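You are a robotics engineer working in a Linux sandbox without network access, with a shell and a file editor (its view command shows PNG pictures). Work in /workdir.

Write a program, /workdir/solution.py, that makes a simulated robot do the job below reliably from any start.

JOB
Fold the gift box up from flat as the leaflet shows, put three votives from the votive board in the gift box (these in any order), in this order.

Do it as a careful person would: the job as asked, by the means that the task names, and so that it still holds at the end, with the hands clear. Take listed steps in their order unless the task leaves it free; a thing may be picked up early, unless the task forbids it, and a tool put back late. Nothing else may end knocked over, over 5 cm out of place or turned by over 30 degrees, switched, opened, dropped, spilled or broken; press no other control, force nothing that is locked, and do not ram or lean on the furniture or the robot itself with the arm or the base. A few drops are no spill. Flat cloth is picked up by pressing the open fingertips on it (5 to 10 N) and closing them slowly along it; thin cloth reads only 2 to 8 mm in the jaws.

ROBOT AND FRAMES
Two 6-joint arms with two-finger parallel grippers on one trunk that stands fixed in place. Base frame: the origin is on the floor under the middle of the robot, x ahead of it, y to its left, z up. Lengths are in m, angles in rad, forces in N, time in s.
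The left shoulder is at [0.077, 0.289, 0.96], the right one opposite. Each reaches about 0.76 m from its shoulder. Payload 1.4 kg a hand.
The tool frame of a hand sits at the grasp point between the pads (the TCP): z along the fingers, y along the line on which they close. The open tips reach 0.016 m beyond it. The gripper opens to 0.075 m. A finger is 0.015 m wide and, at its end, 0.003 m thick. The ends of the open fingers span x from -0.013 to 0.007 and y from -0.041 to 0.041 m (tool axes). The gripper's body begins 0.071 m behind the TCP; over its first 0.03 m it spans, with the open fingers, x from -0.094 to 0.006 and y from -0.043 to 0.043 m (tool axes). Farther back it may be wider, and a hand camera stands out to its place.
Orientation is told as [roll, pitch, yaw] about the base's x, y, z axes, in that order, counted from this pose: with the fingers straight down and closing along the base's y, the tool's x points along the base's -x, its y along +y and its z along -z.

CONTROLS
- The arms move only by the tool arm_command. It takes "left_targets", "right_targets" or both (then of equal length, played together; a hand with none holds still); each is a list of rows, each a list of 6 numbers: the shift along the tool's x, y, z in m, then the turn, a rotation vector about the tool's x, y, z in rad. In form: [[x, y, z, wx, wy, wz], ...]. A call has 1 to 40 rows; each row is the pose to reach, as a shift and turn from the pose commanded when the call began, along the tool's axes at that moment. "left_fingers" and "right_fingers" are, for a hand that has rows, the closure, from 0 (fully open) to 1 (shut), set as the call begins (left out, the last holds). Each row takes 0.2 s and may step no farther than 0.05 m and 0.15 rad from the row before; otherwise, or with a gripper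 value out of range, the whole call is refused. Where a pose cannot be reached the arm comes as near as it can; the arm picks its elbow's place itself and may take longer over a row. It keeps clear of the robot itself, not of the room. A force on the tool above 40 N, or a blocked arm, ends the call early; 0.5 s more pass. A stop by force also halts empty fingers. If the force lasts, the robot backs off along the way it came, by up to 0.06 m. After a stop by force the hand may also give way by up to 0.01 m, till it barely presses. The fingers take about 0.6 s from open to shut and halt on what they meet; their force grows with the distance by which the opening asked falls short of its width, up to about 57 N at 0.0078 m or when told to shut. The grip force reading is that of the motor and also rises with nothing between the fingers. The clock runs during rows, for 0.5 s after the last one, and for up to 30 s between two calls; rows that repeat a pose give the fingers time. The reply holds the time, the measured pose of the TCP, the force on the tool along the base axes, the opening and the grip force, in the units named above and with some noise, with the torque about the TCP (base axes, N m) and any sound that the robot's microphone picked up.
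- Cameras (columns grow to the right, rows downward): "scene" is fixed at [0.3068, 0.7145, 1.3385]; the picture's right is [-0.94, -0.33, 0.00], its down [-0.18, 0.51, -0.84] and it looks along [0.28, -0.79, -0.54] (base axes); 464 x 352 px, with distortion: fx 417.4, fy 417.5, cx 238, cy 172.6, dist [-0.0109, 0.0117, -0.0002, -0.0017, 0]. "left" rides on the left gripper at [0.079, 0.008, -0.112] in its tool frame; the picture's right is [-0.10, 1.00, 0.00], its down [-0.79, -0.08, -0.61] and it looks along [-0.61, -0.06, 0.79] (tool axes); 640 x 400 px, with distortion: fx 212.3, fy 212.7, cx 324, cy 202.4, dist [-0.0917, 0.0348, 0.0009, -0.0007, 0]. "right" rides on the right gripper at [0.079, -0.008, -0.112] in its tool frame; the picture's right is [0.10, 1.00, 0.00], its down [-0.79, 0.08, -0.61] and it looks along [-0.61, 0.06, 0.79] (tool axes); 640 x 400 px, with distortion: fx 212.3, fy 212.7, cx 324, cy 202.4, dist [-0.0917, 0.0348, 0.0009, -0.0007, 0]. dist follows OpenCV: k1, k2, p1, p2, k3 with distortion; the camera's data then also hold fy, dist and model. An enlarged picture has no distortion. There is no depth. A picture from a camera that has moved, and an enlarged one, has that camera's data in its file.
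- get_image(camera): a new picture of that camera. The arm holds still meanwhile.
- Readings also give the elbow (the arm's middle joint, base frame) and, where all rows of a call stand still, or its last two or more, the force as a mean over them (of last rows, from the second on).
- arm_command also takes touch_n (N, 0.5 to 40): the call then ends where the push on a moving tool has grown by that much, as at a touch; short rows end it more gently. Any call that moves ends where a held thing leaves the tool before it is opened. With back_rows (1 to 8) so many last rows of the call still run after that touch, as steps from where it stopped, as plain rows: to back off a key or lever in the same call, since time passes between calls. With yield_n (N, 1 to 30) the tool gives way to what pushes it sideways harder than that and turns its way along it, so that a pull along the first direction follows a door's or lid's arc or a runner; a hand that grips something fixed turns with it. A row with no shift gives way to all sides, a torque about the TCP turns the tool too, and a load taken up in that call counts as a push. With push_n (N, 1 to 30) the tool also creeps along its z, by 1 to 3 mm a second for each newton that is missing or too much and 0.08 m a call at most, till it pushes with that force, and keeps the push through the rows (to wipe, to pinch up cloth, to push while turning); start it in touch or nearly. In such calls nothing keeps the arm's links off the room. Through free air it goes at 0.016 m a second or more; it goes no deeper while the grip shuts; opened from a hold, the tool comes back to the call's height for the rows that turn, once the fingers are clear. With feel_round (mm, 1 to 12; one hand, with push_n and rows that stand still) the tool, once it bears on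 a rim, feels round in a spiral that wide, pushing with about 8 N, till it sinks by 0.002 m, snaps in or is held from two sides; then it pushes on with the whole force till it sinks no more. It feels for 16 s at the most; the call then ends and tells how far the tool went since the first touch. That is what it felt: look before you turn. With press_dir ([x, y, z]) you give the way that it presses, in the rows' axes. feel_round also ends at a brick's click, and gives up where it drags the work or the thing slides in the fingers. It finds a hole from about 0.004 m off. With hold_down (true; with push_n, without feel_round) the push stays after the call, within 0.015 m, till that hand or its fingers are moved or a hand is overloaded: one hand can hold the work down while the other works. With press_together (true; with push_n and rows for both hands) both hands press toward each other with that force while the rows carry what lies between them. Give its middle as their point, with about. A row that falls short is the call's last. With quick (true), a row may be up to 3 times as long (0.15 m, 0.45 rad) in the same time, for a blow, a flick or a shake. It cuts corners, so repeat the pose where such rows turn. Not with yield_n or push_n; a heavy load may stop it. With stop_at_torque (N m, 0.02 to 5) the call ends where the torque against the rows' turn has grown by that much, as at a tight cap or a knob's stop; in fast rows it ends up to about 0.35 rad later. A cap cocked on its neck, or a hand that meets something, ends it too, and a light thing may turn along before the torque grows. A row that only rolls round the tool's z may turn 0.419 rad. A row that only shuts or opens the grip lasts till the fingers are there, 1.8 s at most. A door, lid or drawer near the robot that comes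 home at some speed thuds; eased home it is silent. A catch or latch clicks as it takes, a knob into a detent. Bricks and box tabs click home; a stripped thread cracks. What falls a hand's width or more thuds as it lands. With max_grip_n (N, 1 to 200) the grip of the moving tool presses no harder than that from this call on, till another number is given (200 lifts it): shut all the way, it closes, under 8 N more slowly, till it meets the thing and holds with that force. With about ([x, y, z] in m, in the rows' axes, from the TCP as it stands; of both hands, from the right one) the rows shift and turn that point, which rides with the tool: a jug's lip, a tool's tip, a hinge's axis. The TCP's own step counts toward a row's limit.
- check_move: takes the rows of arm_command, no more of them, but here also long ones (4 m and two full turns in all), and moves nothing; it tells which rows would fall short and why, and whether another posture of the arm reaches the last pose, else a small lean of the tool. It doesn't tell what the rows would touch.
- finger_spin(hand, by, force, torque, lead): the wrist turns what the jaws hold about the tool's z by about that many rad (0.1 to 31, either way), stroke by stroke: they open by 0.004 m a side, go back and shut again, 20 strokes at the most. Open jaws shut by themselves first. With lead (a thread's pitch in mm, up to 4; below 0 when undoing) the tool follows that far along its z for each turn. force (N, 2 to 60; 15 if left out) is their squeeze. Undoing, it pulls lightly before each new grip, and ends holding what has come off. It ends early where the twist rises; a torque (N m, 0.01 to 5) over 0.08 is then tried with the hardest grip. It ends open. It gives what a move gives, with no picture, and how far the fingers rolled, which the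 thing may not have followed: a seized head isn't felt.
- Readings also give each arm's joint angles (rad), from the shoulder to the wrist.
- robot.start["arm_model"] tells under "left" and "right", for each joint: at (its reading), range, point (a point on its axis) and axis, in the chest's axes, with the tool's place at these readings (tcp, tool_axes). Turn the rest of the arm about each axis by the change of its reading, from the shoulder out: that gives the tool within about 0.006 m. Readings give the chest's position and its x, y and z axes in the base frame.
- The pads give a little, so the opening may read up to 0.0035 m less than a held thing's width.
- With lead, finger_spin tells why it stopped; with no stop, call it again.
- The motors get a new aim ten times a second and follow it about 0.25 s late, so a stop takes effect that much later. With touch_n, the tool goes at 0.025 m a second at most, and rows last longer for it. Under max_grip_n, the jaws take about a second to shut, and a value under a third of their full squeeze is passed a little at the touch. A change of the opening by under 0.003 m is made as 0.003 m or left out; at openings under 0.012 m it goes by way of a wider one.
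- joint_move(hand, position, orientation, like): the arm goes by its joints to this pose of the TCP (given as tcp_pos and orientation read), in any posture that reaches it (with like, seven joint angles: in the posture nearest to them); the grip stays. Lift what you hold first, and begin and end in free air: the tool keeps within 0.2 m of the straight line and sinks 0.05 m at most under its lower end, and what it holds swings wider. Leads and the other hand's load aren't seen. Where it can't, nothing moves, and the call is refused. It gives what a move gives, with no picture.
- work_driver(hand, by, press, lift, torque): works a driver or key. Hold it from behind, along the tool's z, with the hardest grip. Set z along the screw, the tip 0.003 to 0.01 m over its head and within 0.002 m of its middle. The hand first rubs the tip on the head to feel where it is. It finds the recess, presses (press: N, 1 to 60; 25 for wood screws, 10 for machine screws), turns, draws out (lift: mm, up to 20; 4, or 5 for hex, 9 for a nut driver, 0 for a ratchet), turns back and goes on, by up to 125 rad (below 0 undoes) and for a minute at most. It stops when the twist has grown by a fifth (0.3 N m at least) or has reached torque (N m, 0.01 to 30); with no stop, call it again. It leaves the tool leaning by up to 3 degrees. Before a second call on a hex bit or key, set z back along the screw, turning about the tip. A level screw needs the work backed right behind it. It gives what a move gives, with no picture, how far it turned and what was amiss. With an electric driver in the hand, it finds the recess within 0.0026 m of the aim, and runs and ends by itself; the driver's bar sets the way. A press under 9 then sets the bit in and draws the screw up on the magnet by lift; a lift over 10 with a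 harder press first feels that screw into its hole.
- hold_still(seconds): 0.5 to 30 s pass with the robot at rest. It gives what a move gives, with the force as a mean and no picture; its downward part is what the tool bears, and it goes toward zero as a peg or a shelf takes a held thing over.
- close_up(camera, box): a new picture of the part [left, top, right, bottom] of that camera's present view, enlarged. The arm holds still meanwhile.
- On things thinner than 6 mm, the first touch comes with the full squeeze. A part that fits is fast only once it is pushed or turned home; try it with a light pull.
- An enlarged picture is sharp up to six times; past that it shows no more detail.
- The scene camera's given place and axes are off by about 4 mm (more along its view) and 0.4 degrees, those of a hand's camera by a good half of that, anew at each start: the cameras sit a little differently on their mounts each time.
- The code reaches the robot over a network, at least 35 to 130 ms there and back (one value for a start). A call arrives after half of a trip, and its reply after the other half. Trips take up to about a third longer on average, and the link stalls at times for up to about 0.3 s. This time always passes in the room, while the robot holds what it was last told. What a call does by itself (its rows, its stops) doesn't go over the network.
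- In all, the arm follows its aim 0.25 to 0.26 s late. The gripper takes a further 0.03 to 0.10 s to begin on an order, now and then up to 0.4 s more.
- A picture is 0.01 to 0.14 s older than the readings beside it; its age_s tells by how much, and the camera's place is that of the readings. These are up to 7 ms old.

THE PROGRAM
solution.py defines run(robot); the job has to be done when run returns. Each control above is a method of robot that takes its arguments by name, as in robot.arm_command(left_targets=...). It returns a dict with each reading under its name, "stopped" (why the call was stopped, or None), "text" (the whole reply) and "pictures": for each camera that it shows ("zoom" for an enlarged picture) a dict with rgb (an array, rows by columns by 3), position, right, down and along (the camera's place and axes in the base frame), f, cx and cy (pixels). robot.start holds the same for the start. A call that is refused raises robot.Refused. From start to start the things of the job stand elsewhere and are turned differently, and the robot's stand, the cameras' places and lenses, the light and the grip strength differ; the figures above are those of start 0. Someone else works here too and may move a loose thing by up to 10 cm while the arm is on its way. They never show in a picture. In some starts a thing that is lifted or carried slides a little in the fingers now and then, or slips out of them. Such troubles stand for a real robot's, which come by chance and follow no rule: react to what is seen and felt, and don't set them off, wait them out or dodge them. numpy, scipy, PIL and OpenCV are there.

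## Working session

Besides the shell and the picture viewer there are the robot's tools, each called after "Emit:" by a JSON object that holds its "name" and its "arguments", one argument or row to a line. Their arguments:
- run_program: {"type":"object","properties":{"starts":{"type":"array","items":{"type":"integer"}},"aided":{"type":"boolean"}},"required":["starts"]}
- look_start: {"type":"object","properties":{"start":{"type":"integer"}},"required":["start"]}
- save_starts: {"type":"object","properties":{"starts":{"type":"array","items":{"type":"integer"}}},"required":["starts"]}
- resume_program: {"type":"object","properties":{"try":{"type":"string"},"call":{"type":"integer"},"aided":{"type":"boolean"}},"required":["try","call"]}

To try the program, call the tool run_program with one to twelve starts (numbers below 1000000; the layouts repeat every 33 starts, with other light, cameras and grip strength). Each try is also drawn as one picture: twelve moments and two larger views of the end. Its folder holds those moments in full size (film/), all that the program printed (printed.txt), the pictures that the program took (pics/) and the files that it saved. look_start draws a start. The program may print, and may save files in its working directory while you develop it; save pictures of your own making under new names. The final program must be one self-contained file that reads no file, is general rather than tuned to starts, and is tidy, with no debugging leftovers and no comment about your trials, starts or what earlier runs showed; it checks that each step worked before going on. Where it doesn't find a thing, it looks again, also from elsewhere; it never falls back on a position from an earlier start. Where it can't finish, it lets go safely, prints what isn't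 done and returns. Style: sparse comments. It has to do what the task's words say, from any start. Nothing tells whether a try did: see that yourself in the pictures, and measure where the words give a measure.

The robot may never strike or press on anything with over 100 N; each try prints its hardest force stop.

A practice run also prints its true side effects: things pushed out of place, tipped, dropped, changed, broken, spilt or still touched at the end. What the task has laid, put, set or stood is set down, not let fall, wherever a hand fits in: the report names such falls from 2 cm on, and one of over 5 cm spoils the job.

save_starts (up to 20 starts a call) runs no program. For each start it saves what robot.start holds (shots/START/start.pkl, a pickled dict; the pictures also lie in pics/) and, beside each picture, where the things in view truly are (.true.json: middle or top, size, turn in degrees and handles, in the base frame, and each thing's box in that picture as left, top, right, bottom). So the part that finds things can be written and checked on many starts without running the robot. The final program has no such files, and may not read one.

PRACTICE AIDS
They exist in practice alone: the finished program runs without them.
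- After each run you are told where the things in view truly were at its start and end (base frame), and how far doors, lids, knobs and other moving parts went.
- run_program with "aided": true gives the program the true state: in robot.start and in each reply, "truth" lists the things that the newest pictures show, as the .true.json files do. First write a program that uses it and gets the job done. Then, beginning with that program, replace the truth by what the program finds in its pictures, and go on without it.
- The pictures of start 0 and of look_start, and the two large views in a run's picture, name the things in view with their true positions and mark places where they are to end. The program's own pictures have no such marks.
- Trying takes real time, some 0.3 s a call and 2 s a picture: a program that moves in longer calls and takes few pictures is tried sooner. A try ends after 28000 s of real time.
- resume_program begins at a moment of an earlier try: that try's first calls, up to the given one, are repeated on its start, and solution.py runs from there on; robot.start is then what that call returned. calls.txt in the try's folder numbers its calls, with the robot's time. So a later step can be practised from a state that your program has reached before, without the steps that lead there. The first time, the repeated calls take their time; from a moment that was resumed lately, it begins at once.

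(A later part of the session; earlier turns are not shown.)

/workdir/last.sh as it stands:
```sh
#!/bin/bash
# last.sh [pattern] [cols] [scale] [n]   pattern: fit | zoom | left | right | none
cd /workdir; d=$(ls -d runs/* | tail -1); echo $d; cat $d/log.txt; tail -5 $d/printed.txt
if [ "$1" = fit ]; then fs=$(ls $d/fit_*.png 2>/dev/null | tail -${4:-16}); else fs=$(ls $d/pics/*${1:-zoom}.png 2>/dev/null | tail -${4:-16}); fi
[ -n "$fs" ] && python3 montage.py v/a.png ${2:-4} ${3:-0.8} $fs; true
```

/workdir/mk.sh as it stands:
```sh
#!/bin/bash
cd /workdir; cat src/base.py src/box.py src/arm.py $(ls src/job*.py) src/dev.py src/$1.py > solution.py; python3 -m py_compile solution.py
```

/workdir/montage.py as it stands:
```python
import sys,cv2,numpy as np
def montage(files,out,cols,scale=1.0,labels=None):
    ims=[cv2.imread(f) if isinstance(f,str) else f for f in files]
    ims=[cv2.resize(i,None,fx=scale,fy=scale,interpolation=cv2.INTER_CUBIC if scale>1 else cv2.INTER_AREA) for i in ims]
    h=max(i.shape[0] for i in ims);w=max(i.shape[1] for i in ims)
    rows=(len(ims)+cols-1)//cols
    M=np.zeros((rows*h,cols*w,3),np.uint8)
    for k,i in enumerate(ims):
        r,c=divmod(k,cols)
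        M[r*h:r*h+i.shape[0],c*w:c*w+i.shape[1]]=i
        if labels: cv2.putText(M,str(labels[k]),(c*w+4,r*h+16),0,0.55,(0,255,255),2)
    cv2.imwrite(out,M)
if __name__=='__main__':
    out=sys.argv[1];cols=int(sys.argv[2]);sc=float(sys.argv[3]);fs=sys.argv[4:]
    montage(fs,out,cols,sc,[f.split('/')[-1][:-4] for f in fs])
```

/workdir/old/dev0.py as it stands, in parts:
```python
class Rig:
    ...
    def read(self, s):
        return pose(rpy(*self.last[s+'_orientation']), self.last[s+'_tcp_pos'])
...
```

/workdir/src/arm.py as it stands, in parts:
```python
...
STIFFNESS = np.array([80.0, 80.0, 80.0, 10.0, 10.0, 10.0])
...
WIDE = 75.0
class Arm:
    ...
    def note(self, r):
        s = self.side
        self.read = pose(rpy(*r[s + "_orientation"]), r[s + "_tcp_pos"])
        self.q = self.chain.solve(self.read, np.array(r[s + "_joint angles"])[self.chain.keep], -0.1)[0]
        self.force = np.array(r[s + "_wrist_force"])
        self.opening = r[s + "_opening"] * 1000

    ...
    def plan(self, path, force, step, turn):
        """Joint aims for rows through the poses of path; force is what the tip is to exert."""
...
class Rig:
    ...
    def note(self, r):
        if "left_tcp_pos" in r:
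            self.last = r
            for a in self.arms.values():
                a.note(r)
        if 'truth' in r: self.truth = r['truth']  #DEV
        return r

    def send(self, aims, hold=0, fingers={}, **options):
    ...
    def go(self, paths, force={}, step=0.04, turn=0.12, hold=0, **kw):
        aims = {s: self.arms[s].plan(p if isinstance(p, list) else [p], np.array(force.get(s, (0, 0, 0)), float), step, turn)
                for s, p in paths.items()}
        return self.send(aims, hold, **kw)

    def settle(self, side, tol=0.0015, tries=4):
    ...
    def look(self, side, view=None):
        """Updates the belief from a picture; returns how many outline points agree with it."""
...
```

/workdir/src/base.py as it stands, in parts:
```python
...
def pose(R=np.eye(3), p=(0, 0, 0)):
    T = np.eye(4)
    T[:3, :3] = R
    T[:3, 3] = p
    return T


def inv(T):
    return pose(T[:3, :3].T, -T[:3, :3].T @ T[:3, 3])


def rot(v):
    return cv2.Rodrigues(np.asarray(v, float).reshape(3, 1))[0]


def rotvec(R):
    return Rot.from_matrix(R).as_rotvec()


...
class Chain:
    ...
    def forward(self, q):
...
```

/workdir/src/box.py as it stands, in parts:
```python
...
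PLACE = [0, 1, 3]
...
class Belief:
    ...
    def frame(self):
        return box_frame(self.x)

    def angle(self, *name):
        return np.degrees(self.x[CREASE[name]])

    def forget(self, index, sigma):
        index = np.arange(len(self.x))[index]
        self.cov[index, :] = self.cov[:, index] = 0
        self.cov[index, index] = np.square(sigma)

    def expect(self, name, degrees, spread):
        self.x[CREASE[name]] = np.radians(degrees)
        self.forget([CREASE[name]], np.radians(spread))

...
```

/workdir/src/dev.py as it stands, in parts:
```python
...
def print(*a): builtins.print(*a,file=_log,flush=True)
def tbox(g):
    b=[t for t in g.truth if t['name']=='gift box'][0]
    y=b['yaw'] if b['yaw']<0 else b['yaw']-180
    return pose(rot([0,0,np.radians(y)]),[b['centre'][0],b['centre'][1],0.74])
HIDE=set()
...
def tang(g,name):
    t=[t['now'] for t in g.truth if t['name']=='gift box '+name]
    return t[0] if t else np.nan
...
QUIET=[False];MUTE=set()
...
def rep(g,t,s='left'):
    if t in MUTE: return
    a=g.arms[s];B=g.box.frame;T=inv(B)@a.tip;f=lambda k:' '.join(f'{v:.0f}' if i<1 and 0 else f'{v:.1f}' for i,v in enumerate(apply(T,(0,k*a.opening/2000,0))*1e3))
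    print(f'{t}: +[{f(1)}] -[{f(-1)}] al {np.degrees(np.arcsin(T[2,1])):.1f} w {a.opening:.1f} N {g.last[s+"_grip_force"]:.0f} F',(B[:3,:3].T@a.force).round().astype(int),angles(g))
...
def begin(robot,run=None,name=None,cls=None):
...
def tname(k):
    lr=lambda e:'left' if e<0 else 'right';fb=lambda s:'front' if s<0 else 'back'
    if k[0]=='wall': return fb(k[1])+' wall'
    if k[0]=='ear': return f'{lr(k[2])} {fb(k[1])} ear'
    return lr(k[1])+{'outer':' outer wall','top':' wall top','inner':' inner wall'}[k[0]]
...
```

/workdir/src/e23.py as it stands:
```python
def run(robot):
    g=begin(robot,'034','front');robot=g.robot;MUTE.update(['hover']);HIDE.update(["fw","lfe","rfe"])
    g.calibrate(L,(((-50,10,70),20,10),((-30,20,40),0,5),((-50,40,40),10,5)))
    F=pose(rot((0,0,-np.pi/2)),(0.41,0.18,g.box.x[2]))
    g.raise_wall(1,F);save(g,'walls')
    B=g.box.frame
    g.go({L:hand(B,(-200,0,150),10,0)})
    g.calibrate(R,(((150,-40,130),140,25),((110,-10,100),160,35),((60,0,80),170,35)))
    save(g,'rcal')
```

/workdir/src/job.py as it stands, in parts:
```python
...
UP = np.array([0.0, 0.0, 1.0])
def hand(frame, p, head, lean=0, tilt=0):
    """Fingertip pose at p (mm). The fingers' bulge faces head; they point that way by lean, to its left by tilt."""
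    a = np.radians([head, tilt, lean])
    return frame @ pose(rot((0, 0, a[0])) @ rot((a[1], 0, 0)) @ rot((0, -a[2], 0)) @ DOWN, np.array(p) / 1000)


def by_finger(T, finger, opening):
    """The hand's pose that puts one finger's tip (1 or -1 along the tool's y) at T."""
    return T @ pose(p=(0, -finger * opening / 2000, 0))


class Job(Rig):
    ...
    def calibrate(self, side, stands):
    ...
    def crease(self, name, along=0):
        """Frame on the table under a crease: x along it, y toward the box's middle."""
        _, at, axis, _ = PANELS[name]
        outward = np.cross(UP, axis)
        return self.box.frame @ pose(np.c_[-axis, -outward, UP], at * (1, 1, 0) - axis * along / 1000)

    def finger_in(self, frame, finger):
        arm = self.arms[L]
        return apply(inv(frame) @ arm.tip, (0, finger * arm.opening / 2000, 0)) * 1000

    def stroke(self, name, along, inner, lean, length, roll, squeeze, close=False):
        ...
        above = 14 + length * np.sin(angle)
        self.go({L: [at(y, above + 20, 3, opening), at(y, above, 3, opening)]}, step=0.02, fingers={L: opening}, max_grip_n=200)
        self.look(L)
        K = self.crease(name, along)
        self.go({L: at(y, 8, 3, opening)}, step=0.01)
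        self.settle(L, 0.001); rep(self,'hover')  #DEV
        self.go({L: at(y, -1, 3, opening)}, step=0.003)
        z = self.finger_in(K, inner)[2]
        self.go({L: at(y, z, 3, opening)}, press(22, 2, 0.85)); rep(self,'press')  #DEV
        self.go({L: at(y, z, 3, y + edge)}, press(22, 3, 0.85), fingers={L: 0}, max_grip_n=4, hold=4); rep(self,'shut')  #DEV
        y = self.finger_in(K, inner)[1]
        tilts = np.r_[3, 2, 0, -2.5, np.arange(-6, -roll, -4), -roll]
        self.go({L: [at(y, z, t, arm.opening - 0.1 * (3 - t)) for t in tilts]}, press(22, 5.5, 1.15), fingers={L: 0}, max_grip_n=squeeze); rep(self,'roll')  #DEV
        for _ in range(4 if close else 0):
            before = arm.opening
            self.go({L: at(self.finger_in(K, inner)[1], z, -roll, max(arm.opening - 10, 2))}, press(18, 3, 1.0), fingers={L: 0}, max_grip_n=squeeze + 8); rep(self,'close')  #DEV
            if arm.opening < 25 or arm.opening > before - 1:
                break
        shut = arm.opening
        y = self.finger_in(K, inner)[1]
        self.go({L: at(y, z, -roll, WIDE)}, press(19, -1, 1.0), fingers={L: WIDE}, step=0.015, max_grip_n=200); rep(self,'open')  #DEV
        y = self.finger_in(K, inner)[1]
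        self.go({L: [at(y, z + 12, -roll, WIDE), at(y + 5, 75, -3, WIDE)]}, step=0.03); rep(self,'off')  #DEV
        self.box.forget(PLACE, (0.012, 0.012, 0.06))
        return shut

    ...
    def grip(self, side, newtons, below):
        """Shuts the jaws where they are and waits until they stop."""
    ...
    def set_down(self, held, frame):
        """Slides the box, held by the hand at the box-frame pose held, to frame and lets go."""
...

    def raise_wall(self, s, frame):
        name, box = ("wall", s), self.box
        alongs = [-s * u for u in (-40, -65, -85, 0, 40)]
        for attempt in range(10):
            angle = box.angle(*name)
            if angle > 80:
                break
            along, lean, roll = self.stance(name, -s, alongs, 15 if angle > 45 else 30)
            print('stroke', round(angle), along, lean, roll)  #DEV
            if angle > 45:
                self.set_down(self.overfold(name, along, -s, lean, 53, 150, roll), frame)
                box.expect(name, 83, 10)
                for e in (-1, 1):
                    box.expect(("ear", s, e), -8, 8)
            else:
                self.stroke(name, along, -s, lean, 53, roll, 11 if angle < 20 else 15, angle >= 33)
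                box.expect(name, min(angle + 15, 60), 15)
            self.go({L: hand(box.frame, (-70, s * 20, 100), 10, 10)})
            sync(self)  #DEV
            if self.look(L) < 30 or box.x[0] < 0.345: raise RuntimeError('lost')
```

Emit:
{"name": "resume_program", "arguments": {
  "try": "034_start12",
  "call": 99,
  "aided": true
}}

```text
start 12: the program crashed; ended at 190 s after 49 calls; force stops 0; side effects: none; picture: runs/040_start12/film.png
truly, at the start (base frame, m): gift box middle [0.442, 0.194, 0.741], turned -88.0 degrees; votive middle [0.404, -0.104, 0.769], turned -88.0 degrees; gift box inside top [0.446, 0.194, 0.743], turned -88.0 degrees; votive middle [0.578, -0.098, 0.769], turned -88.0 degrees; votive middle [0.491, -0.101, 0.769], turned -88.0 degrees; gift box front wall middle [0.359, 0.191, 0.741], turned to -0.0 degrees (shut 90.0, open 0.0); gift box right front ear middle [0.365, 0.066, 0.741], turned to -0.0 degrees (shut 90.0, open 0.0); gift box left front ear middle [0.355, 0.315, 0.741], turned to -0.0 degrees (shut 90.0, open 0.0); gift box right outer wall middle [0.447, 0.064, 0.741], turned to 0.0 degrees (shut 90.0, open 0.0); gift box right wall top middle [0.449, 0.034, 0.741], turned to -0.0 degrees (shut 90.0, open 0.0); gift box left outer wall middle [0.436, 0.324, 0.741], turned to 0.0 degrees (shut 90.0, open 0.0); gift box right inner wall middle [0.45, 0.005, 0.741], turned to -0.0 degrees (shut 90.0, open 0.0); gift box left wall top middle [0.435, 0.354, 0.741], turned to -0.0 degrees (shut 90.0, open 0.0); gift box back wall middle [0.525, 0.198, 0.741], turned to -0.0 degrees (shut 90.0, open 0.0); gift box left inner wall middle [0.434, 0.383, 0.741], turned to -0.0 degrees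 (shut 90.0, open 0.0); gift box right back ear middle [0.529, 0.073, 0.741], turned to -0.0 degrees (shut 90.0, open 0.0)
truly, at the end (base frame, m): gift box middle [0.325, 0.191, 0.741], turned -87.0 degrees; votive middle [0.404, -0.104, 0.769], turned -88.0 degrees; gift box inside top [0.329, 0.191, 0.743], turned -87.0 degrees; votive middle [0.578, -0.098, 0.769], turned -88.0 degrees; votive middle [0.491, -0.101, 0.769], turned -88.0 degrees; gift box left back ear middle [0.401, 0.319, 0.742], turned to 0.0 degrees (shut 90.0, open 0.0); gift box left outer wall middle [0.319, 0.321, 0.742], turned to 0.0 degrees (shut 90.0, open 0.0); gift box back wall middle [0.408, 0.195, 0.742], turned to 0.0 degrees (shut 90.0, open 0.0); gift box left front ear middle [0.256, 0.312, 0.766], turned to -9.0 degrees (shut 90.0, open 0.0); gift box left wall top middle [0.317, 0.35, 0.742], turned to -0.0 degrees (shut 90.0, open 0.0); gift box front wall middle [0.265, 0.188, 0.768], turned to 82.3 degrees (shut 90.0, open 0.0); gift box left inner wall middle [0.316, 0.38, 0.742], turned to 0.0 degrees (shut 90.0, open 0.0); gift box right back ear middle [0.413, 0.07, 0.742], turned to 0.1 degrees (shut 90.0, open 0.0); gift box right outer wall middle [0.332, 0.061, 0.742], turned to 0.2 degrees (shut 90.0, open 0.0); gift box right front ear middle [0.268, 0.064, 0.766], turned to -9.0 degrees (shut 90.0, open 0.0); gift box right wall top middle [0.333, 0.031, 0.742], turned to 0.0 degrees (shut 90.0, open 0.0)
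truly, parts that move: gift box front wall turns from 90 (shut) to 0 (open) degrees: -0 at the start, -0 to 83 on the way, 82.3 at the end; gift box right front ear turns from 90 (shut) to 0 (open) degrees: -0 at the start, -9 to -0 on the way, -9 at the end; gift box left front ear turns from 90 (shut) to 0 (open) degrees: -0 at the start, -9 to -0 on the way, -9 at the end; gift box right outer wall turns from 90 (shut) to 0 (open) degrees: 0 at the start, 0 to 0.2 on the way, 0.2 at the end; gift box right wall top turns from 90 (shut) to 0 (open) degrees: -0 at the start, -0 to -0 on the way, 0 at the end; gift box left outer wall turns from 90 (shut) to 0 (open) degrees: 0 at the start, 0 to 0.1 on the way, 0 at the end; gift box right inner wall turns from 90 (shut) to 0 (open) degrees: -0 at the start, -0 to -0 on the way, -0 at the end; gift box left wall top turns from 90 (shut) to 0 (open) degrees: -0 at the start, -0 to -0 on the way, -0 at the end
Traceback (most recent call last):
  File "solution.py", line 787, in run
    g.raise_wall(1,F);save(g,'walls')
    ~~~~~~~~~~~~^^^^^
  File "solution.py", line 705, in raise_wall
    if self.look(L) < 30 or box.x[0] < 0.345: raise RuntimeError('lost')
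                                              ^^^^^^^^^^^^^^^^^^^^^^^^^^
RuntimeError: lost
```

```bash
cd /workdir; ./last.sh fit 3 0.6 6
```

```text
runs/040_start12
  look#101 l 96 0.394 0.188 0.744 -89.9 w-=87 e--=-8 e-+=-8~8 | T bw=1 box 0.382 0.186 -91
  look#103 l 63 0.394 0.188 0.744 -89.9 w-=87 e--=-8 e-+=-8~8 | T bw=1 box 0.382 0.186 -91
  look#105 l 76 0.394 0.188 0.744 -89.9 w-=87 e--=-8 e-+=-8~8 | T bw=1 box 0.382 0.186 -91
tips [array([269.4, 176.9, 384.2, 166.6]), array([269.6, 176.6, 384.2, 166.6]), array([269.5, 176.6, 384.1, 166.6])]
stroke 0 40 3 30
  look#107 l 67 0.393 0.188 0.745 -90.1 w-=87 e--=-8 e-+=-8~8 | T bw=1 box 0.382 0.186 -91
press: +[-38.4 113.3 -1.0] -[-37.8 38.8 2.1] al -2.3 w 74.6 N 0 F [ 1 -1 19] bw=1 box 0.382 0.186 -91
shut: +[-38.8 107.9 -1.6] -[-38.2 41.8 1.1] al -2.3 w 66.2 N 4 F [ 1  5 21] bw=1 box 0.383 0.186 -91
roll: +[-38.7 64.1 14.9] -[-38.9 30.7 -1.0] al 25.3 w 37.0 N 0 F [ 1  3 21]  box 0.375 0.185 -91
open: +[-39.4 94.4 36.8] -[-38.9 30.9 -0.1] al 30.1 w 73.4 N 0 F [ 1  4 13]  box 0.374 0.185 -91
off: +[-36.8 113.0 83.7] -[-36.9 39.0 75.7] al 6.1 w 74.4 N 0 F [-1 -3  2]  box 0.366 0.187 -90
  look#121 l 99 0.382 0.192 0.744 -89.1 w-=85 e--=-9 e-+=-9 | T  box 0.366 0.187 -90
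stroke 1 40 3 30
  look#123 l 66 0.379 0.192 0.745 -89.2 w-=86 e--=-9 e-+=-9 | T  box 0.366 0.187 -90
press: +[-38.7 113.3 0.0] -[-38.0 39.2 3.1] al -2.4 w 74.2 N 0 F [ 0 -3 17]  box 0.366 0.187 -90
shut: +[-39.4 107.1 -0.9] -[-38.7 43.0 1.5] al -2.1 w 64.1 N 20 F [ 1  4 20]  box 0.367 0.187 -90
roll: +[-39.3 61.0 14.7] -[-39.5 30.2 0.2] al 25.2 w 34.1 N 0 F [ 2  2 22]  box 0.358 0.186 -90
open: +[-38.5 92.4 37.9] -[-38.3 27.9 1.2] al 29.6 w 74.2 N 0 F [ 1  5 11]  box 0.356 0.186 -90
off: +[-36.8 109.7 84.0] -[-37.0 35.2 76.2] al 6.0 w 74.9 N 0 F [ 1 -3  1]  box 0.346 0.189 -89
  look#135 l 95 0.361 0.195 0.745 -87.9 w-=85 e--=-9 e-+=-9 | T  box 0.346 0.189 -89
stroke 0 40 3 30
  look#137 l 64 0.359 0.195 0.746 -87.9 w-=86 e--=-9 e-+=-9 | T  box 0.346 0.189 -89
press: +[-40.1 112.7 -0.3] -[-39.0 38.2 3.3] al -2.8 w 74.6 N 0 F [ 0  0 19]  box 0.346 0.189 -89
shut: +[-40.1 108.0 -0.6] -[-39.2 43.9 1.8] al -2.1 w 64.1 N 6 F [ 0  4 19]  box 0.346 0.189 -89
roll: +[-39.6 51.0 8.2] -[-39.7 31.7 -0.3] al 23.8 w 21.1 N 0 F [ 3  3 20]  box 0.338 0.188 -89
open: +[-37.3 93.3 36.3] -[-37.3 28.7 0.5] al 29.0 w 73.9 N 0 F [ 0  5 11]  box 0.336 0.188 -89
off: +[-37.9 109.9 84.6] -[-37.9 35.4 76.9] al 5.9 w 74.9 N 0 F [ 0 -2  0]  box 0.325 0.191 -87
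  look#148 l 102 0.341 0.196 0.745 -86.6 w-=85 e--=-9 e-+=-9 | T  box 0.325 0.191 -87
    ~~~~~~~~~~~~^^^^^
  File "solution.py", line 705, in raise_wall
    if self.look(L) < 30 or box.x[0] < 0.345: raise RuntimeError('lost')
                                              ^^^^^^^^^^^^^^^^^^^^^^^^^^
RuntimeError: lost
```

```bash
cd /workdir; ls runs/038_start12/film; tail -3 runs/038_start12/printed.txt; sed -n '108,122p' runs/040_start12/calls.txt
```

```text
00_133s.png
01_133s.png
02_141s.png
03_141s.png
04_141s.png
05_141s.png
06_149s.png
07_149s.png
08_149s.png
09_149s.png
10_152s.png
11_152s.png
108 140.2 s arm_command
109 141.3 s arm_command
110 142.3 s arm_command
111 143.4 s arm_command
112 144.4 s arm_command
113 145.8 s arm_command
114 146.7 s arm_command
115 148.3 s arm_command
116 151.2 s arm_command
117 152.2 s arm_command
118 154.5 s arm_command
119 155.5 s arm_command
120 155.7 s get_image
121 155.8 s get_image
122 158.0 s arm_command
```

View /workdir/runs/038_start12/film.png

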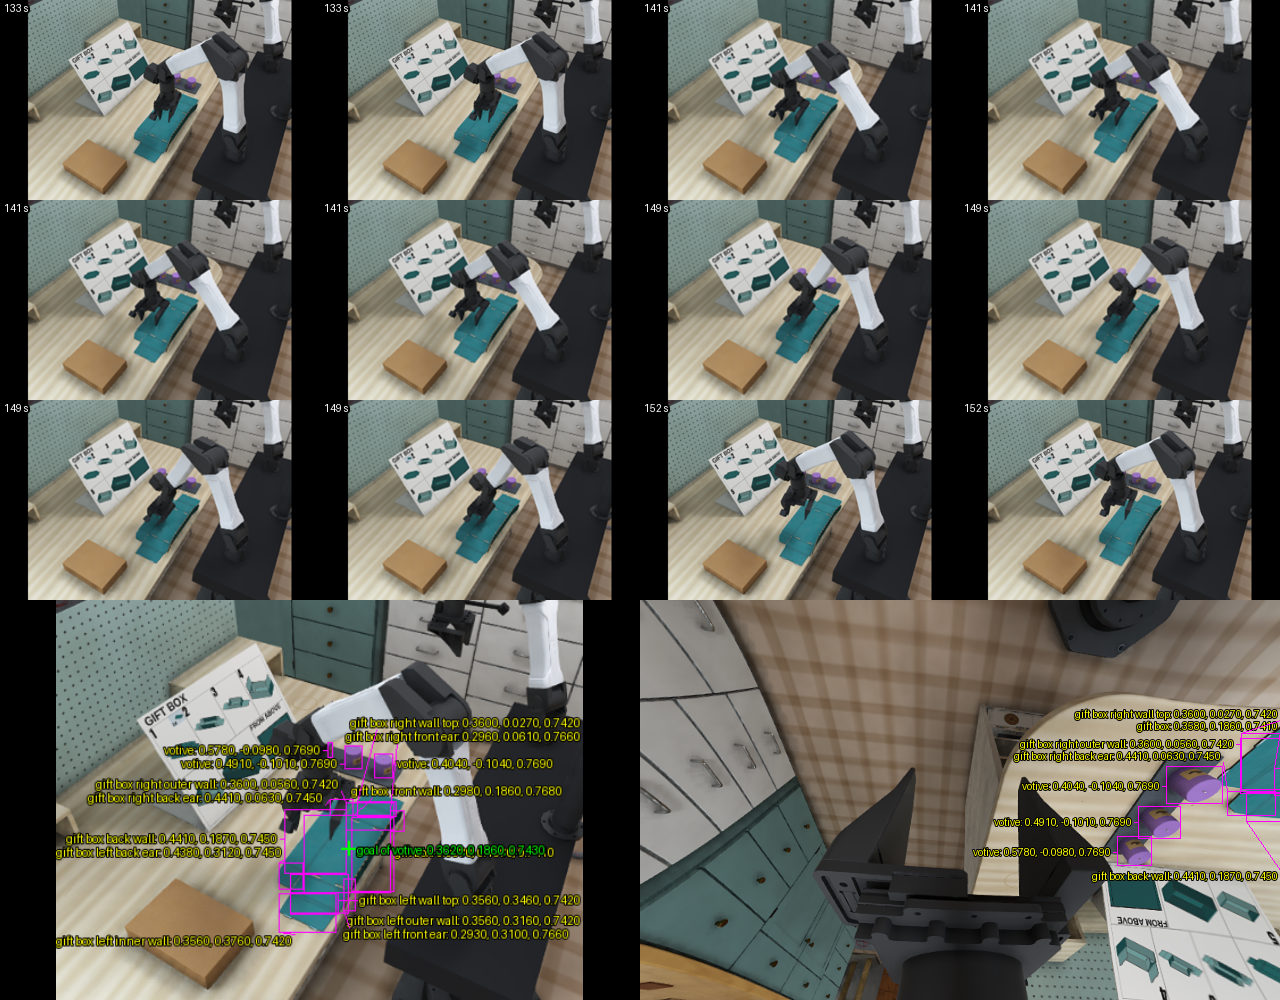

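```bash
cd /workdir; python3 - <<'E'
s=open('src/job.py').read()
s=s.replace('''    def raise_wall(''','''    def take_wall(self, s, u):
        """Pinches an upright long wall near its top; returns the hand's pose in the box frame."""
        box = self.box
        v = s * (56.5 + 45 * np.cos(np.radians(box.angle("wall", s))))
        self.go({L: [hand(box.frame, (u, v, z), 0, 3) for z in (85, 36)]}, step=0.02, fingers={L: 30}, max_grip_n=200)
        self.settle(L, 0.002)
        self.grip(L, 20, 4)
        return hand(np.eye(4), (u, s * 57.5, 36), 0, 3)

    def raise_wall(''')
open('src/job.py','w').write(s)
E
cat > src/e22.py <<'E'
def trial(g,name,along,inner,roll,P,H,N,turn,share=1.15,lean=3,y=18,Hs=3,tilt=3):
    arm,K=g.arms[L],g.crease(name,along);opening=74.5
    def at(y, z, tilt, opening): return by_finger(hand(K, (0, y, z), 90 - 90 * inner, lean, inner * tilt), inner, opening)
    def press(down, inward, share): return {L: np.r_[K[:3, 1] * inward - UP * down, 0, inner * (share - 0.5) * arm.opening / 1000, 0]}
    x0=tbox(g)[0,3]
    g.go({L:[at(y,34,tilt,opening),at(y,14,tilt,opening)]},step=0.02,fingers={L:opening},max_grip_n=200);g.look(L);K=g.crease(name,along)
    g.go({L:at(y,8,tilt,opening)});g.settle(L,0.001)
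    g.go({L:at(y,-1,tilt,opening)},step=0.003);z=g.finger_in(K,inner)[2]
    g.go({L:at(y,z,tilt,opening)},press(P,2,0.85))
    g.go({L:at(y,z,tilt,y+53)},press(P,Hs,0.85),fingers={L:0},max_grip_n=N,hold=4)
    s=f'P{P} H{H} N{N} t{turn} sh{share} Hs{Hs} tilt{tilt}: shut w{arm.opening:.1f} N{g.last["left_grip_force"]:.0f} F{(K[:3,:3].T@arm.force).round()[1:]} dz{g.finger_in(K,inner)[2]-g.finger_in(K,-inner)[2]:.1f}'
    y=g.finger_in(K,inner)[1]
    g.go({L:at(y,z,-roll,arm.opening-1)},press(P,H,share),turn=turn,step=0.1)
    s+=f' | w{arm.opening:.1f} N{g.last["left_grip_force"]:.0f} F{(K[:3,:3].T@arm.force).round()[1:]} dB{g.finger_in(K,inner)[1]-y:.1f} th{tang(g,tname(name)):.0f} dx{(tbox(g)[0,3]-x0)*1e3:.0f}'
    y=g.finger_in(K,inner)[1]
    g.go({L:at(y,z,-roll,WIDE)},press(P-3,-1,1),fingers={L:WIDE},step=0.015,max_grip_n=200);s+=f' {(tbox(g)[0,3]-x0)*1e3:.0f}'
    y=g.finger_in(K,inner)[1]
    g.go({L:at(y,z,-roll,WIDE)},press(3,-1,1));s+=f' {(tbox(g)[0,3]-x0)*1e3:.0f}'
    g.go({L:at(y,z+15,-roll,WIDE)});s+=f' {(tbox(g)[0,3]-x0)*1e3:.0f}'
    print(s)
    g.box.forget(PLACE,(0.012,0.012,0.04));g.box.expect(name,0,1)
    g.go({L:hand(g.box.frame,(-70,20,100),10,10)});g.look(L)
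    if g.box.x[0]<0.38:
        g.set_down(g.take_wall(-1,-40),pose(rot((0,0,-np.pi/2)),(0.41,0.19,g.box.x[2])))
        g.go({L:hand(g.box.frame,(-70,20,100),10,10)});g.look(L)
def run(robot):
    g=begin(robot,'034','front');robot=g.robot;QUIET[0]=True;HIDE.update(["fw","lfe","rfe"]);MUTE.add('moved')
    g.calibrate(L,(((-50,10,70),20,10),((-30,20,40),0,5)))
    n=('wall',1)
    for a in ((22,5,11,.07),(22,5,16,.07),(26,6,16,.07),(26,6,11,.07),(26,3,16,.07),(22,5,11,.03),(22,5,16,.03),(26,6,20,.07),(26,9,16,.07),(26,6,16,.07,0.95),(26,6,16,.07,1.4),(26,6,16,.12)):
        trial(g,n,40,-1,9,*a)
E
./mk.sh e22
```

```text
(no output)
```

Emit:
{"name": "resume_program", "arguments": {
  "try": "034_start12",
  "call": 99,
  "aided": true
}}

```text
start 12: the program ran to its end; ended at 353 s after 195 calls; force stops 0; side effects: none; picture: runs/041_start12/film.png
truly, at the start (base frame, m): gift box middle [0.442, 0.194, 0.741], turned -88.0 degrees; votive middle [0.404, -0.104, 0.769], turned -88.0 degrees; gift box inside top [0.446, 0.194, 0.743], turned -88.0 degrees; votive middle [0.578, -0.098, 0.769], turned -88.0 degrees; votive middle [0.491, -0.101, 0.769], turned -88.0 degrees; gift box front wall middle [0.359, 0.191, 0.741], turned to -0.0 degrees (shut 90.0, open 0.0); gift box right front ear middle [0.365, 0.066, 0.741], turned to -0.0 degrees (shut 90.0, open 0.0); gift box left front ear middle [0.355, 0.315, 0.741], turned to -0.0 degrees (shut 90.0, open 0.0); gift box right outer wall middle [0.447, 0.064, 0.741], turned to 0.0 degrees (shut 90.0, open 0.0); gift box right wall top middle [0.449, 0.034, 0.741], turned to -0.0 degrees (shut 90.0, open 0.0); gift box left outer wall middle [0.436, 0.324, 0.741], turned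 to 0.0 degrees (shut 90.0, open 0.0); gift box right inner wall middle [0.45, 0.005, 0.741], turned to -0.0 degrees (shut 90.0, open 0.0); gift box left wall top middle [0.435, 0.354, 0.741], turned to -0.0 degrees (shut 90.0, open 0.0); gift box back wall middle [0.525, 0.198, 0.741], turned to -0.0 degrees (shut 90.0, open 0.0); gift box left inner wall middle [0.434, 0.383, 0.741], turned to -0.0 degrees (shut 90.0, open 0.0); gift box right back ear middle [0.529, 0.073, 0.741], turned to -0.0 degrees (shut 90.0, open 0.0)
truly, at the end (base frame, m): gift box middle [0.393, 0.184, 0.741], turned -92.0 degrees; votive middle [0.404, -0.104, 0.769], turned -88.0 degrees; gift box inside top [0.397, 0.184, 0.743], turned -92.0 degrees; votive middle [0.578, -0.098, 0.769], turned -88.0 degrees; votive middle [0.491, -0.101, 0.769], turned -88.0 degrees; gift box left outer wall middle [0.396, 0.314, 0.742], turned to 0.1 degrees (shut 90.0, open 0.0); gift box left front ear middle [0.333, 0.31, 0.766], turned to -8.9 degrees (shut 90.0, open 0.0); gift box left back ear middle [0.478, 0.306, 0.743], turned to 0.0 degrees (shut 90.0, open 0.0); gift box front wall middle [0.333, 0.186, 0.768], turned to 82.7 degrees (shut 90.0, open 0.0); gift box left wall top middle [0.397, 0.344, 0.742], turned to -0.0 degrees (shut 90.0, open 0.0); gift box back wall middle [0.476, 0.182, 0.743], turned to 3.6 degrees (shut 90.0, open 0.0); gift box left inner wall middle [0.398, 0.373, 0.742], turned to 0.0 degrees (shut 90.0, open 0.0); gift box right front ear middle [0.326, 0.061, 0.766], turned to -9.0 degrees (shut 90.0, open 0.0); gift box right outer wall middle [0.389, 0.054, 0.742], turned to 0.1 degrees (shut 90.0, open 0.0); gift box right back ear middle [0.471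, 0.057, 0.743], turned to 0.0 degrees (shut 90.0, open 0.0); gift box right wall top middle [0.388, 0.024, 0.742], turned to -0.0 degrees (shut 90.0, open 0.0)
truly, parts that move: gift box front wall turns from 90 (shut) to 0 (open) degrees: -0 at the start, -0 to 91.6 on the way, 82.7 at the end; gift box right front ear turns from 90 (shut) to 0 (open) degrees: -0 at the start, -9 to -0 on the way, -9 at the end; gift box left front ear turns from 90 (shut) to 0 (open) degrees: -0 at the start, -9 to -0 on the way, -8.9 at the end; gift box right outer wall turns from 90 (shut) to 0 (open) degrees: 0 at the start, 0 to 0.2 on the way, 0.1 at the end; gift box right wall top turns from 90 (shut) to 0 (open) degrees: -0 at the start, -0 to -0 on the way, -0 at the end; gift box left outer wall turns from 90 (shut) to 0 (open) degrees: 0 at the start, 0 to 0.1 on the way, 0.1 at the end; gift box right inner wall turns from 90 (shut) to 0 (open) degrees: -0 at the start, -0 to -0 on the way, -0 at the end; gift box left wall top turns from 90 (shut) to 0 (open) degrees: -0 at the start, -0 to -0 on the way, -0 at the end
```

```bash
cd /workdir; ./last.sh none
```

```text
runs/041_start12
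tips [array([269.4, 176.9, 384.3, 166.6]), array([269.5, 176.6, 384.2, 166.6])]
P22 H5 N11 t0.07 sh1.15 Hs3 tilt3: shut w63.8 N15 F[-4. 20.] dz2.9 | w63.1 N11 F[-7. 19.] dB2.9 th16 dx1 0 1 1
P22 H5 N16 t0.07 sh1.15 Hs3 tilt3: shut w62.4 N15 F[-4. 19.] dz2.4 | w44.4 N0 F[-5. 20.] dB4.8 th1 dx-3 -4 -4 -4
P26 H6 N16 t0.07 sh1.15 Hs3 tilt3: shut w64.8 N15 F[-4. 25.] dz2.7 | w64.1 N14 F[-8. 22.] dB3.6 th16 dx1 0 0 0
P26 H6 N11 t0.07 sh1.15 Hs3 tilt3: shut w66.0 N14 F[-5. 23.] dz2.8 | w65.3 N10 F[-8. 22.] dB3.2 th15 dx1 0 0 0
P26 H3 N16 t0.07 sh1.15 Hs3 tilt3: shut w65.3 N15 F[-5. 23.] dz2.6 | w64.6 N15 F[-4. 23.] dB1.6 th16 dx2 2 2 2
P22 H5 N11 t0.03 sh1.15 Hs3 tilt3: shut w65.0 N10 F[-4. 21.] dz2.8 | w59.0 N7 F[-6. 14.] dB0.0 th15 dx-2 -3 -3 -3
P22 H5 N16 t0.03 sh1.15 Hs3 tilt3: shut w63.4 N15 F[-3. 20.] dz2.7 | w62.6 N15 F[-7. 19.] dB3.2 th16 dx1 0 0 0
P26 H6 N20 t0.07 sh1.15 Hs3 tilt3: shut w65.0 N16 F[-3. 25.] dz3.2 | w64.3 N16 F[-9. 22.] dB3.3 th17 dx0 0 0 0
P26 H9 N16 t0.07 sh1.15 Hs3 tilt3: shut w67.4 N14 F[-3. 26.] dz3.0 | w49.2 N0 F[-8. 24.] dB20.3 th4 dx-20 -23 -23 -23
P26 H6 N16 t0.07 sh0.95 Hs3 tilt3: shut w65.5 N14 F[-5. 24.] dz3.1 | w65.0 N12 F[-8. 23.] dB3.5 th17 dx1 0 0 0
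P26 H6 N16 t0.07 sh1.4 Hs3 tilt3: shut w66.7 N14 F[-3. 25.] dz3.1 | w66.0 N13 F[-6. 23.] dB2.9 th18 dx2 1 1 1
P26 H6 N16 t0.12 sh1.15 Hs3 tilt3: shut w64.3 N15 F[-3. 24.] dz3.0 | w62.4 N13 F[-7. 24.] dB6.2 th15 dx-4 -4 -4 -4
```

```bash
cd /workdir
python3 - <<'E'
s=open('src/job.py').read()
a=s.index("        self.go({L: at(y, z, 3, opening)}, press(22, 2");b=s.index("        for _ in range(4 if close")
s=s[:a]+'''        self.go({L: at(y, z, 3, opening)}, press(28, 2, 0.85)); rep(self,'press')  #DEV
        self.go({L: at(y, z, 3, y + edge)}, press(28, 4, 0.85), fingers={L: 0}, max_grip_n=squeeze, hold=4); rep(self,'shut')  #DEV
        y = self.finger_in(K, inner)[1]
        for tilt, down in ((min(roll, 14), 28), (roll, 24)):
            self.go({L: at(y, z, -tilt, arm.opening - 1.5)}, press(down, 3.5, 1.15), turn=0.045); rep(self,'roll')  #DEV
'''+s[b:]
s=s.replace("""        self.go({L: at(y, z, -roll, WIDE)}, press(19, -1, 1.0), fingers={L: WIDE}, step=0.015, max_grip_n=200); rep(self,'open')  #DEV
        y = self.finger_in(K, inner)[1]
""","""        self.go({L: at(y, z, -roll, WIDE)}, press(20, -1, 1.0), fingers={L: WIDE}, step=0.015, max_grip_n=200); rep(self,'open')  #DEV
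        y = self.finger_in(K, inner)[1]
        self.go({L: at(y, z, -roll, WIDE)}, press(3, -1, 1.0))
""").replace("11 if angle < 20 else 15","12 if angle < 20 else 15")
open('src/job.py','w').write(s)
E
sed -i "s/MUTE.update(\['hover'\])/MUTE.update(['hover','press','open'])/" src/e23.py; ./mk.sh e23
```

```text
(no output)
```

Emit:
{"name": "resume_program", "arguments": {
  "try": "034_start12",
  "call": 99,
  "aided": true
}}

```text
start 12: the program crashed; ended at 205 s after 60 calls; force stops 0; side effects: none; picture: runs/042_start12/film.png
truly, at the start (base frame, m): gift box middle [0.442, 0.194, 0.741], turned -88.0 degrees; votive middle [0.404, -0.104, 0.769], turned -88.0 degrees; gift box inside top [0.446, 0.194, 0.743], turned -88.0 degrees; votive middle [0.578, -0.098, 0.769], turned -88.0 degrees; votive middle [0.491, -0.101, 0.769], turned -88.0 degrees; gift box front wall middle [0.359, 0.191, 0.741], turned to -0.0 degrees (shut 90.0, open 0.0); gift box right front ear middle [0.365, 0.066, 0.741], turned to -0.0 degrees (shut 90.0, open 0.0); gift box left front ear middle [0.355, 0.315, 0.741], turned to -0.0 degrees (shut 90.0, open 0.0); gift box right outer wall middle [0.447, 0.064, 0.741], turned to 0.0 degrees (shut 90.0, open 0.0); gift box right wall top middle [0.449, 0.034, 0.741], turned to -0.0 degrees (shut 90.0, open 0.0); gift box left outer wall middle [0.436, 0.324, 0.741], turned to 0.0 degrees (shut 90.0, open 0.0); gift box right inner wall middle [0.45, 0.005, 0.741], turned to -0.0 degrees (shut 90.0, open 0.0); gift box left wall top middle [0.435, 0.354, 0.741], turned to -0.0 degrees (shut 90.0, open 0.0); gift box back wall middle [0.525, 0.198, 0.741], turned to -0.0 degrees (shut 90.0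, open 0.0); gift box left inner wall middle [0.434, 0.383, 0.741], turned to -0.0 degrees (shut 90.0, open 0.0); gift box right back ear middle [0.529, 0.073, 0.741], turned to -0.0 degrees (shut 90.0, open 0.0)
truly, at the end (base frame, m): gift box middle [0.325, 0.185, 0.741], turned -91.0 degrees; votive middle [0.404, -0.104, 0.769], turned -88.0 degrees; gift box inside top [0.329, 0.185, 0.743], turned -91.0 degrees; votive middle [0.578, -0.098, 0.769], turned -88.0 degrees; votive middle [0.491, -0.101, 0.769], turned -88.0 degrees; gift box left back ear middle [0.408, 0.308, 0.748], turned to 0.0 degrees (shut 90.0, open 0.0); gift box left outer wall middle [0.327, 0.315, 0.742], turned to 0.2 degrees (shut 90.0, open 0.0); gift box back wall middle [0.407, 0.183, 0.749], turned to 15.9 degrees (shut 90.0, open 0.0); gift box left front ear middle [0.264, 0.31, 0.766], turned to -8.9 degrees (shut 90.0, open 0.0); gift box left wall top middle [0.328, 0.344, 0.742], turned to -0.0 degrees (shut 90.0, open 0.0); gift box front wall middle [0.265, 0.186, 0.768], turned to 82.1 degrees (shut 90.0, open 0.0); gift box left inner wall middle [0.329, 0.374, 0.742], turned to 0.0 degrees (shut 90.0, open 0.0); gift box right back ear middle [0.403, 0.058, 0.748], turned to 0.0 degrees (shut 90.0, open 0.0); gift box right outer wall middle [0.322, 0.055, 0.742], turned to 0.2 degrees (shut 90.0, open 0.0); gift box right front ear middle [0.259, 0.062, 0.766], turned to -9.0 degrees (shut 90.0, open 0.0); gift box right wall top middle [0.322, 0.025, 0.742], turned to 0.0 degrees (shut 90.0, open 0.0)
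truly, parts that move: gift box front wall turns from 90 (shut) to 0 (open) degrees: -0 at the start, -0 to 83 on the way, 82.1 at the end; gift box right front ear turns from 90 (shut) to 0 (open) degrees: -0 at the start, -9 to -0 on the way, -9 at the end; gift box left front ear turns from 90 (shut) to 0 (open) degrees: -0 at the start, -9 to -0 on the way, -8.9 at the end; gift box right outer wall turns from 90 (shut) to 0 (open) degrees: 0 at the start, 0 to 0.2 on the way, 0.2 at the end; gift box right wall top turns from 90 (shut) to 0 (open) degrees: -0 at the start, -0 to -0 on the way, 0 at the end; gift box left outer wall turns from 90 (shut) to 0 (open) degrees: 0 at the start, 0 to 0.2 on the way, 0.2 at the end; gift box right inner wall turns from 90 (shut) to 0 (open) degrees: -0 at the start, -0 to -0 on the way, -0 at the end; gift box left wall top turns from 90 (shut) to 0 (open) degrees: -0 at the start, -0 to -0 on the way, -0 at the end
Traceback (most recent call last):
  File "solution.py", line 797, in run
    g.raise_wall(1,F);save(g,'walls')
    ~~~~~~~~~~~~^^^^^
  File "solution.py", line 715, in raise_wall
    if self.look(L) < 30 or box.x[0] < 0.345: raise RuntimeError('lost')
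                                              ^^^^^^^^^^^^^^^^^^^^^^^^^^
RuntimeError: lost
```

```bash
cd /workdir; ./last.sh fit 3 0.6 6
```

```text
runs/042_start12
  look#101 l 96 0.394 0.188 0.744 -89.9 w-=87 e--=-9 e-+=-8~8 | T bw=1 box 0.382 0.186 -91
  look#103 l 65 0.393 0.188 0.744 -89.9 w-=87 e--=-8 e-+=-8~8 | T bw=1 box 0.382 0.186 -91
  look#105 l 76 0.393 0.188 0.744 -90.0 w-=87 e--=-8 e-+=-8~8 | T bw=1 box 0.382 0.186 -91
tips [array([269.4, 176.9, 384.3, 166.6]), array([269.5, 176.6, 384.2, 166.6]), array([269.6, 176.9, 384.2, 166.6])]
stroke 0 40 3 30
  look#107 l 67 0.393 0.188 0.745 -90.2 w-=87 e--=-8 e-+=-8~8 | T bw=1 box 0.382 0.186 -91
shut: +[-38.1 106.8 -3.1] -[-37.0 41.4 -0.0] al -2.7 w 65.5 N 15 F [ 0  5 27] bw=1 box 0.384 0.186 -91
roll: +[-39.0 101.0 15.0] -[-37.8 38.6 -0.2] al 13.7 w 64.3 N 8 F [ 0  4 25] bw=22 box 0.384 0.186 -91
  TEXT stopped in row 7 (left hand): the arm was blocked (hand on something outside); the commanded pose is now the measured one
roll: +[-36.7 62.0 11.6] -[-36.5 47.3 3.9] al 27.6 w 16.6 N 0 F [ 1  1 -1] bw=11 box 0.380 0.185 -91
off: +[-39.3 109.0 78.2] -[-39.7 34.3 73.5] al 3.6 w 74.9 N 0 F [ 0 -3  0] bw=11 box 0.375 0.185 -91
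  look#123 l 92 0.390 0.191 0.745 -90.5 w-=85 e--=-9 e-+=-9 w+=11 | T bw=11 box 0.375 0.185 -91
stroke 11 40 3 30
  look#125 l 39 0.388 0.191 0.745 -90.5 w-=86 e--=-9 e-+=-9 w+=11 | T bw=11 box 0.375 0.185 -91
shut: +[-39.2 104.8 -2.5] -[-38.4 40.3 0.4] al -2.5 w 64.6 N 9 F [ 0  3 26] bw=11 box 0.377 0.185 -91
roll: +[-40.0 98.6 15.2] -[-39.2 37.8 0.4] al 13.7 w 62.6 N 7 F [-1  6 25] bw=32 box 0.377 0.185 -91
  TEXT stopped in row 7 (left hand): the arm was blocked; the commanded pose is now the measured one
roll: +[-37.5 81.2 27.5] -[-37.0 39.9 4.9] al 28.6 w 47.0 N 0 F [0 1 0] bw=14 box 0.355 0.184 -91
off: +[-36.8 109.7 77.9] -[-37.5 35.4 71.9] al 4.6 w 74.6 N 0 F [ 0 -2  0] bw=14 box 0.353 0.185 -91
  look#141 l 97 0.368 0.190 0.745 -90.3 w-=85 e--=-9 e-+=-9 w+=14 | T bw=14 box 0.353 0.185 -91
stroke 14 40 3 30
  look#143 l 41 0.366 0.190 0.746 -90.4 w-=86 e--=-9 e-+=-9 w+=14 | T bw=14 box 0.353 0.185 -91
shut: +[-40.4 102.2 -2.4] -[-39.8 39.3 0.4] al -2.6 w 62.9 N 14 F [ 0  3 25] bw=14 box 0.352 0.185 -91
roll: +[-40.6 96.2 14.6] -[-40.3 37.2 0.4] al 13.6 w 60.7 N 12 F [ 0  5 25] bw=35 box 0.352 0.185 -91
  TEXT stopped in row 7 (left hand): the arm was blocked; the commanded pose is now the measured one
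roll: +[-36.4 79.7 27.9] -[-36.4 38.8 5.5] al 28.8 w 46.6 N 0 F [0 1 0] bw=18 box 0.329 0.184 -92
off: +[-38.9 105.0 77.9] -[-39.1 30.6 72.4] al 4.2 w 74.6 N 0 F [ 0 -2  1] bw=16 box 0.325 0.185 -91
  look#159 l 99 0.342 0.190 0.745 -90.5 w-=85 e--=-9 e-+=-9 w+=16 | T bw=16 box 0.325 0.185 -91
    ~~~~~~~~~~~~^^^^^
  File "solution.py", line 715, in raise_wall
    if self.look(L) < 30 or box.x[0] < 0.345: raise RuntimeError('lost')
                                              ^^^^^^^^^^^^^^^^^^^^^^^^^^
RuntimeError: lost
```

```bash
cd /workdir; cat > src/e22.py <<'E'
def run(robot):
    g=begin(robot,'034','front');robot=g.robot;QUIET[0]=True;HIDE.update(["fw","lfe","rfe"]);MUTE.add('moved')
    g.calibrate(L,(((-50,10,70),20,10),((-30,20,40),0,5)))
    name=('wall',1);along=40;inner=-1;lean=3;y=18;tilt=3;P=26;H=3.5;N=12
    arm,K=g.arms[L],g.crease(name,along);opening=74.5
    def at(y, z, tilt, opening): return by_finger(hand(K, (0, y, z), 90 - 90 * inner, lean, inner * tilt), inner, opening)
    def press(down, inward, share): return {L: np.r_[K[:3, 1] * inward - UP * down, 0, inner * (share - 0.5) * arm.opening / 1000, 0]}
    g.go({L:[at(y,34,tilt,opening),at(y,14,tilt,opening)]},step=0.02,fingers={L:opening},max_grip_n=200);g.look(L);K=g.crease(name,along)
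    g.go({L:at(y,8,tilt,opening)});g.settle(L,0.001)
    g.go({L:at(y,-1,tilt,opening)},step=0.003);z=g.finger_in(K,inner)[2]
    g.go({L:at(y,z,tilt,opening)},press(P,2,0.85))
    g.go({L:at(y,z,tilt,y+53)},press(P,4,0.85),fingers={L:0},max_grip_n=N,hold=4)
    y=g.finger_in(K,inner)[1]
    for r in (12,15,17,19,21,23,25,27):
        q=arm.plan([at(y,z,-r,arm.opening-.5)],press(P,H,1.15)[L],0.1,0.045)
        T=inv(arm.sent)@arm.chain.forward(q[-1])[0]
        c=robot.check_move(left_targets=[np.r_[T[:3,3],rotvec(T[:3,:3])].tolist()])
        rr=g.send({L:q});rep(g,f'r{r}')
        print('   q',np.degrees(arm.q).round(1),'tau',((arm.aim-arm.q)*STIFFNESS).round(1),'|',c['text'][:150].replace('\n',' '),'|',[l for l in rr['text'].split('\n') if 'allow' in l])
        g.note(robot.close_up(camera=L,box=[330,120,430,200]))
        if arm.opening<50 or rr['stopped']: break
E
./mk.sh e22
```

```text
(no output)
```

Emit:
{"name": "resume_program", "arguments": {
  "try": "034_start12",
  "call": 99,
  "aided": true
}}

```text
start 12: the program ran to its end; ended at 157 s after 36 calls; force stops 0; side effects: none; picture: runs/043_start12/film.png
truly, at the start (base frame, m): gift box middle [0.442, 0.194, 0.741], turned -88.0 degrees; votive middle [0.404, -0.104, 0.769], turned -88.0 degrees; gift box inside top [0.446, 0.194, 0.743], turned -88.0 degrees; votive middle [0.578, -0.098, 0.769], turned -88.0 degrees; votive middle [0.491, -0.101, 0.769], turned -88.0 degrees; gift box front wall middle [0.359, 0.191, 0.741], turned to -0.0 degrees (shut 90.0, open 0.0); gift box right front ear middle [0.365, 0.066, 0.741], turned to -0.0 degrees (shut 90.0, open 0.0); gift box left front ear middle [0.355, 0.315, 0.741], turned to -0.0 degrees (shut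 90.0, open 0.0); gift box right outer wall middle [0.447, 0.064, 0.741], turned to 0.0 degrees (shut 90.0, open 0.0); gift box right wall top middle [0.449, 0.034, 0.741], turned to -0.0 degrees (shut 90.0, open 0.0); gift box left outer wall middle [0.436, 0.324, 0.741], turned to 0.0 degrees (shut 90.0, open 0.0); gift box right inner wall middle [0.45, 0.005, 0.741], turned to -0.0 degrees (shut 90.0, open 0.0); gift box left wall top middle [0.435, 0.354, 0.741], turned to -0.0 degrees (shut 90.0, open 0.0); gift box back wall middle [0.525, 0.198, 0.741], turned to -0.0 degrees (shut 90.0, open 0.0); gift box left inner wall middle [0.434, 0.383, 0.741], turned to -0.0 degrees (shut 90.0, open 0.0); gift box right back ear middle [0.529, 0.073, 0.741], turned to -0.0 degrees (shut 90.0, open 0.0)
truly, at the end (base frame, m): gift box middle [0.377, 0.186, 0.742], turned -91.0 degrees; votive middle [0.404, -0.104, 0.769], turned -88.0 degrees; gift box inside top [0.381, 0.186, 0.744], turned -91.0 degrees; votive middle [0.578, -0.098, 0.769], turned -88.0 degrees; votive middle [0.491, -0.101, 0.769], turned -88.0 degrees; gift box back wall middle [0.456, 0.184, 0.757], turned to 32.1 degrees (shut 90.0, open 0.0); gift box left back ear middle [0.457, 0.309, 0.756], turned to 0.0 degrees (shut 90.0, open 0.0); gift box left outer wall middle [0.38, 0.316, 0.742], turned to 0.1 degrees (shut 90.0, open 0.0); gift box front wall middle [0.317, 0.187, 0.768], turned to 82.6 degrees (shut 90.0, open 0.0); gift box left wall top middle [0.38, 0.346, 0.742], turned to 0.0 degrees (shut 90.0, open 0.0); gift box left front ear middle [0.316, 0.312, 0.766], turned to -9.0 degrees (shut 90.0, open 0.0); gift box right back ear middle [0.452, 0.06, 0.756], turned to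 0.0 degrees (shut 90.0, open 0.0); gift box left inner wall middle [0.381, 0.375, 0.742], turned to 0.0 degrees (shut 90.0, open 0.0); gift box right outer wall middle [0.374, 0.056, 0.742], turned to 0.0 degrees (shut 90.0, open 0.0); gift box right front ear middle [0.311, 0.063, 0.766], turned to -9.0 degrees (shut 90.0, open 0.0); gift box right wall top middle [0.374, 0.026, 0.742], turned to 0.0 degrees (shut 90.0, open 0.0)
truly, parts that move: gift box front wall turns from 90 (shut) to 0 (open) degrees: -0 at the start, -0 to 83 on the way, 82.6 at the end; gift box right front ear turns from 90 (shut) to 0 (open) degrees: -0 at the start, -9 to -0 on the way, -9 at the end; gift box left front ear turns from 90 (shut) to 0 (open) degrees: -0 at the start, -9 to -0 on the way, -9 at the end; gift box right outer wall turns from 90 (shut) to 0 (open) degrees: 0 at the start, 0 to 0 on the way, 0 at the end; gift box right wall top turns from 90 (shut) to 0 (open) degrees: -0 at the start, -0 to -0 on the way, 0 at the end; gift box left outer wall turns from 90 (shut) to 0 (open) degrees: 0 at the start, 0 to 0.1 on the way, 0.1 at the end; gift box right inner wall turns from 90 (shut) to 0 (open) degrees: -0 at the start, -0 to -0 on the way, -0 at the end; gift box left wall top turns from 90 (shut) to 0 (open) degrees: -0 at the start, -0 to -0 on the way, 0 at the end
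```

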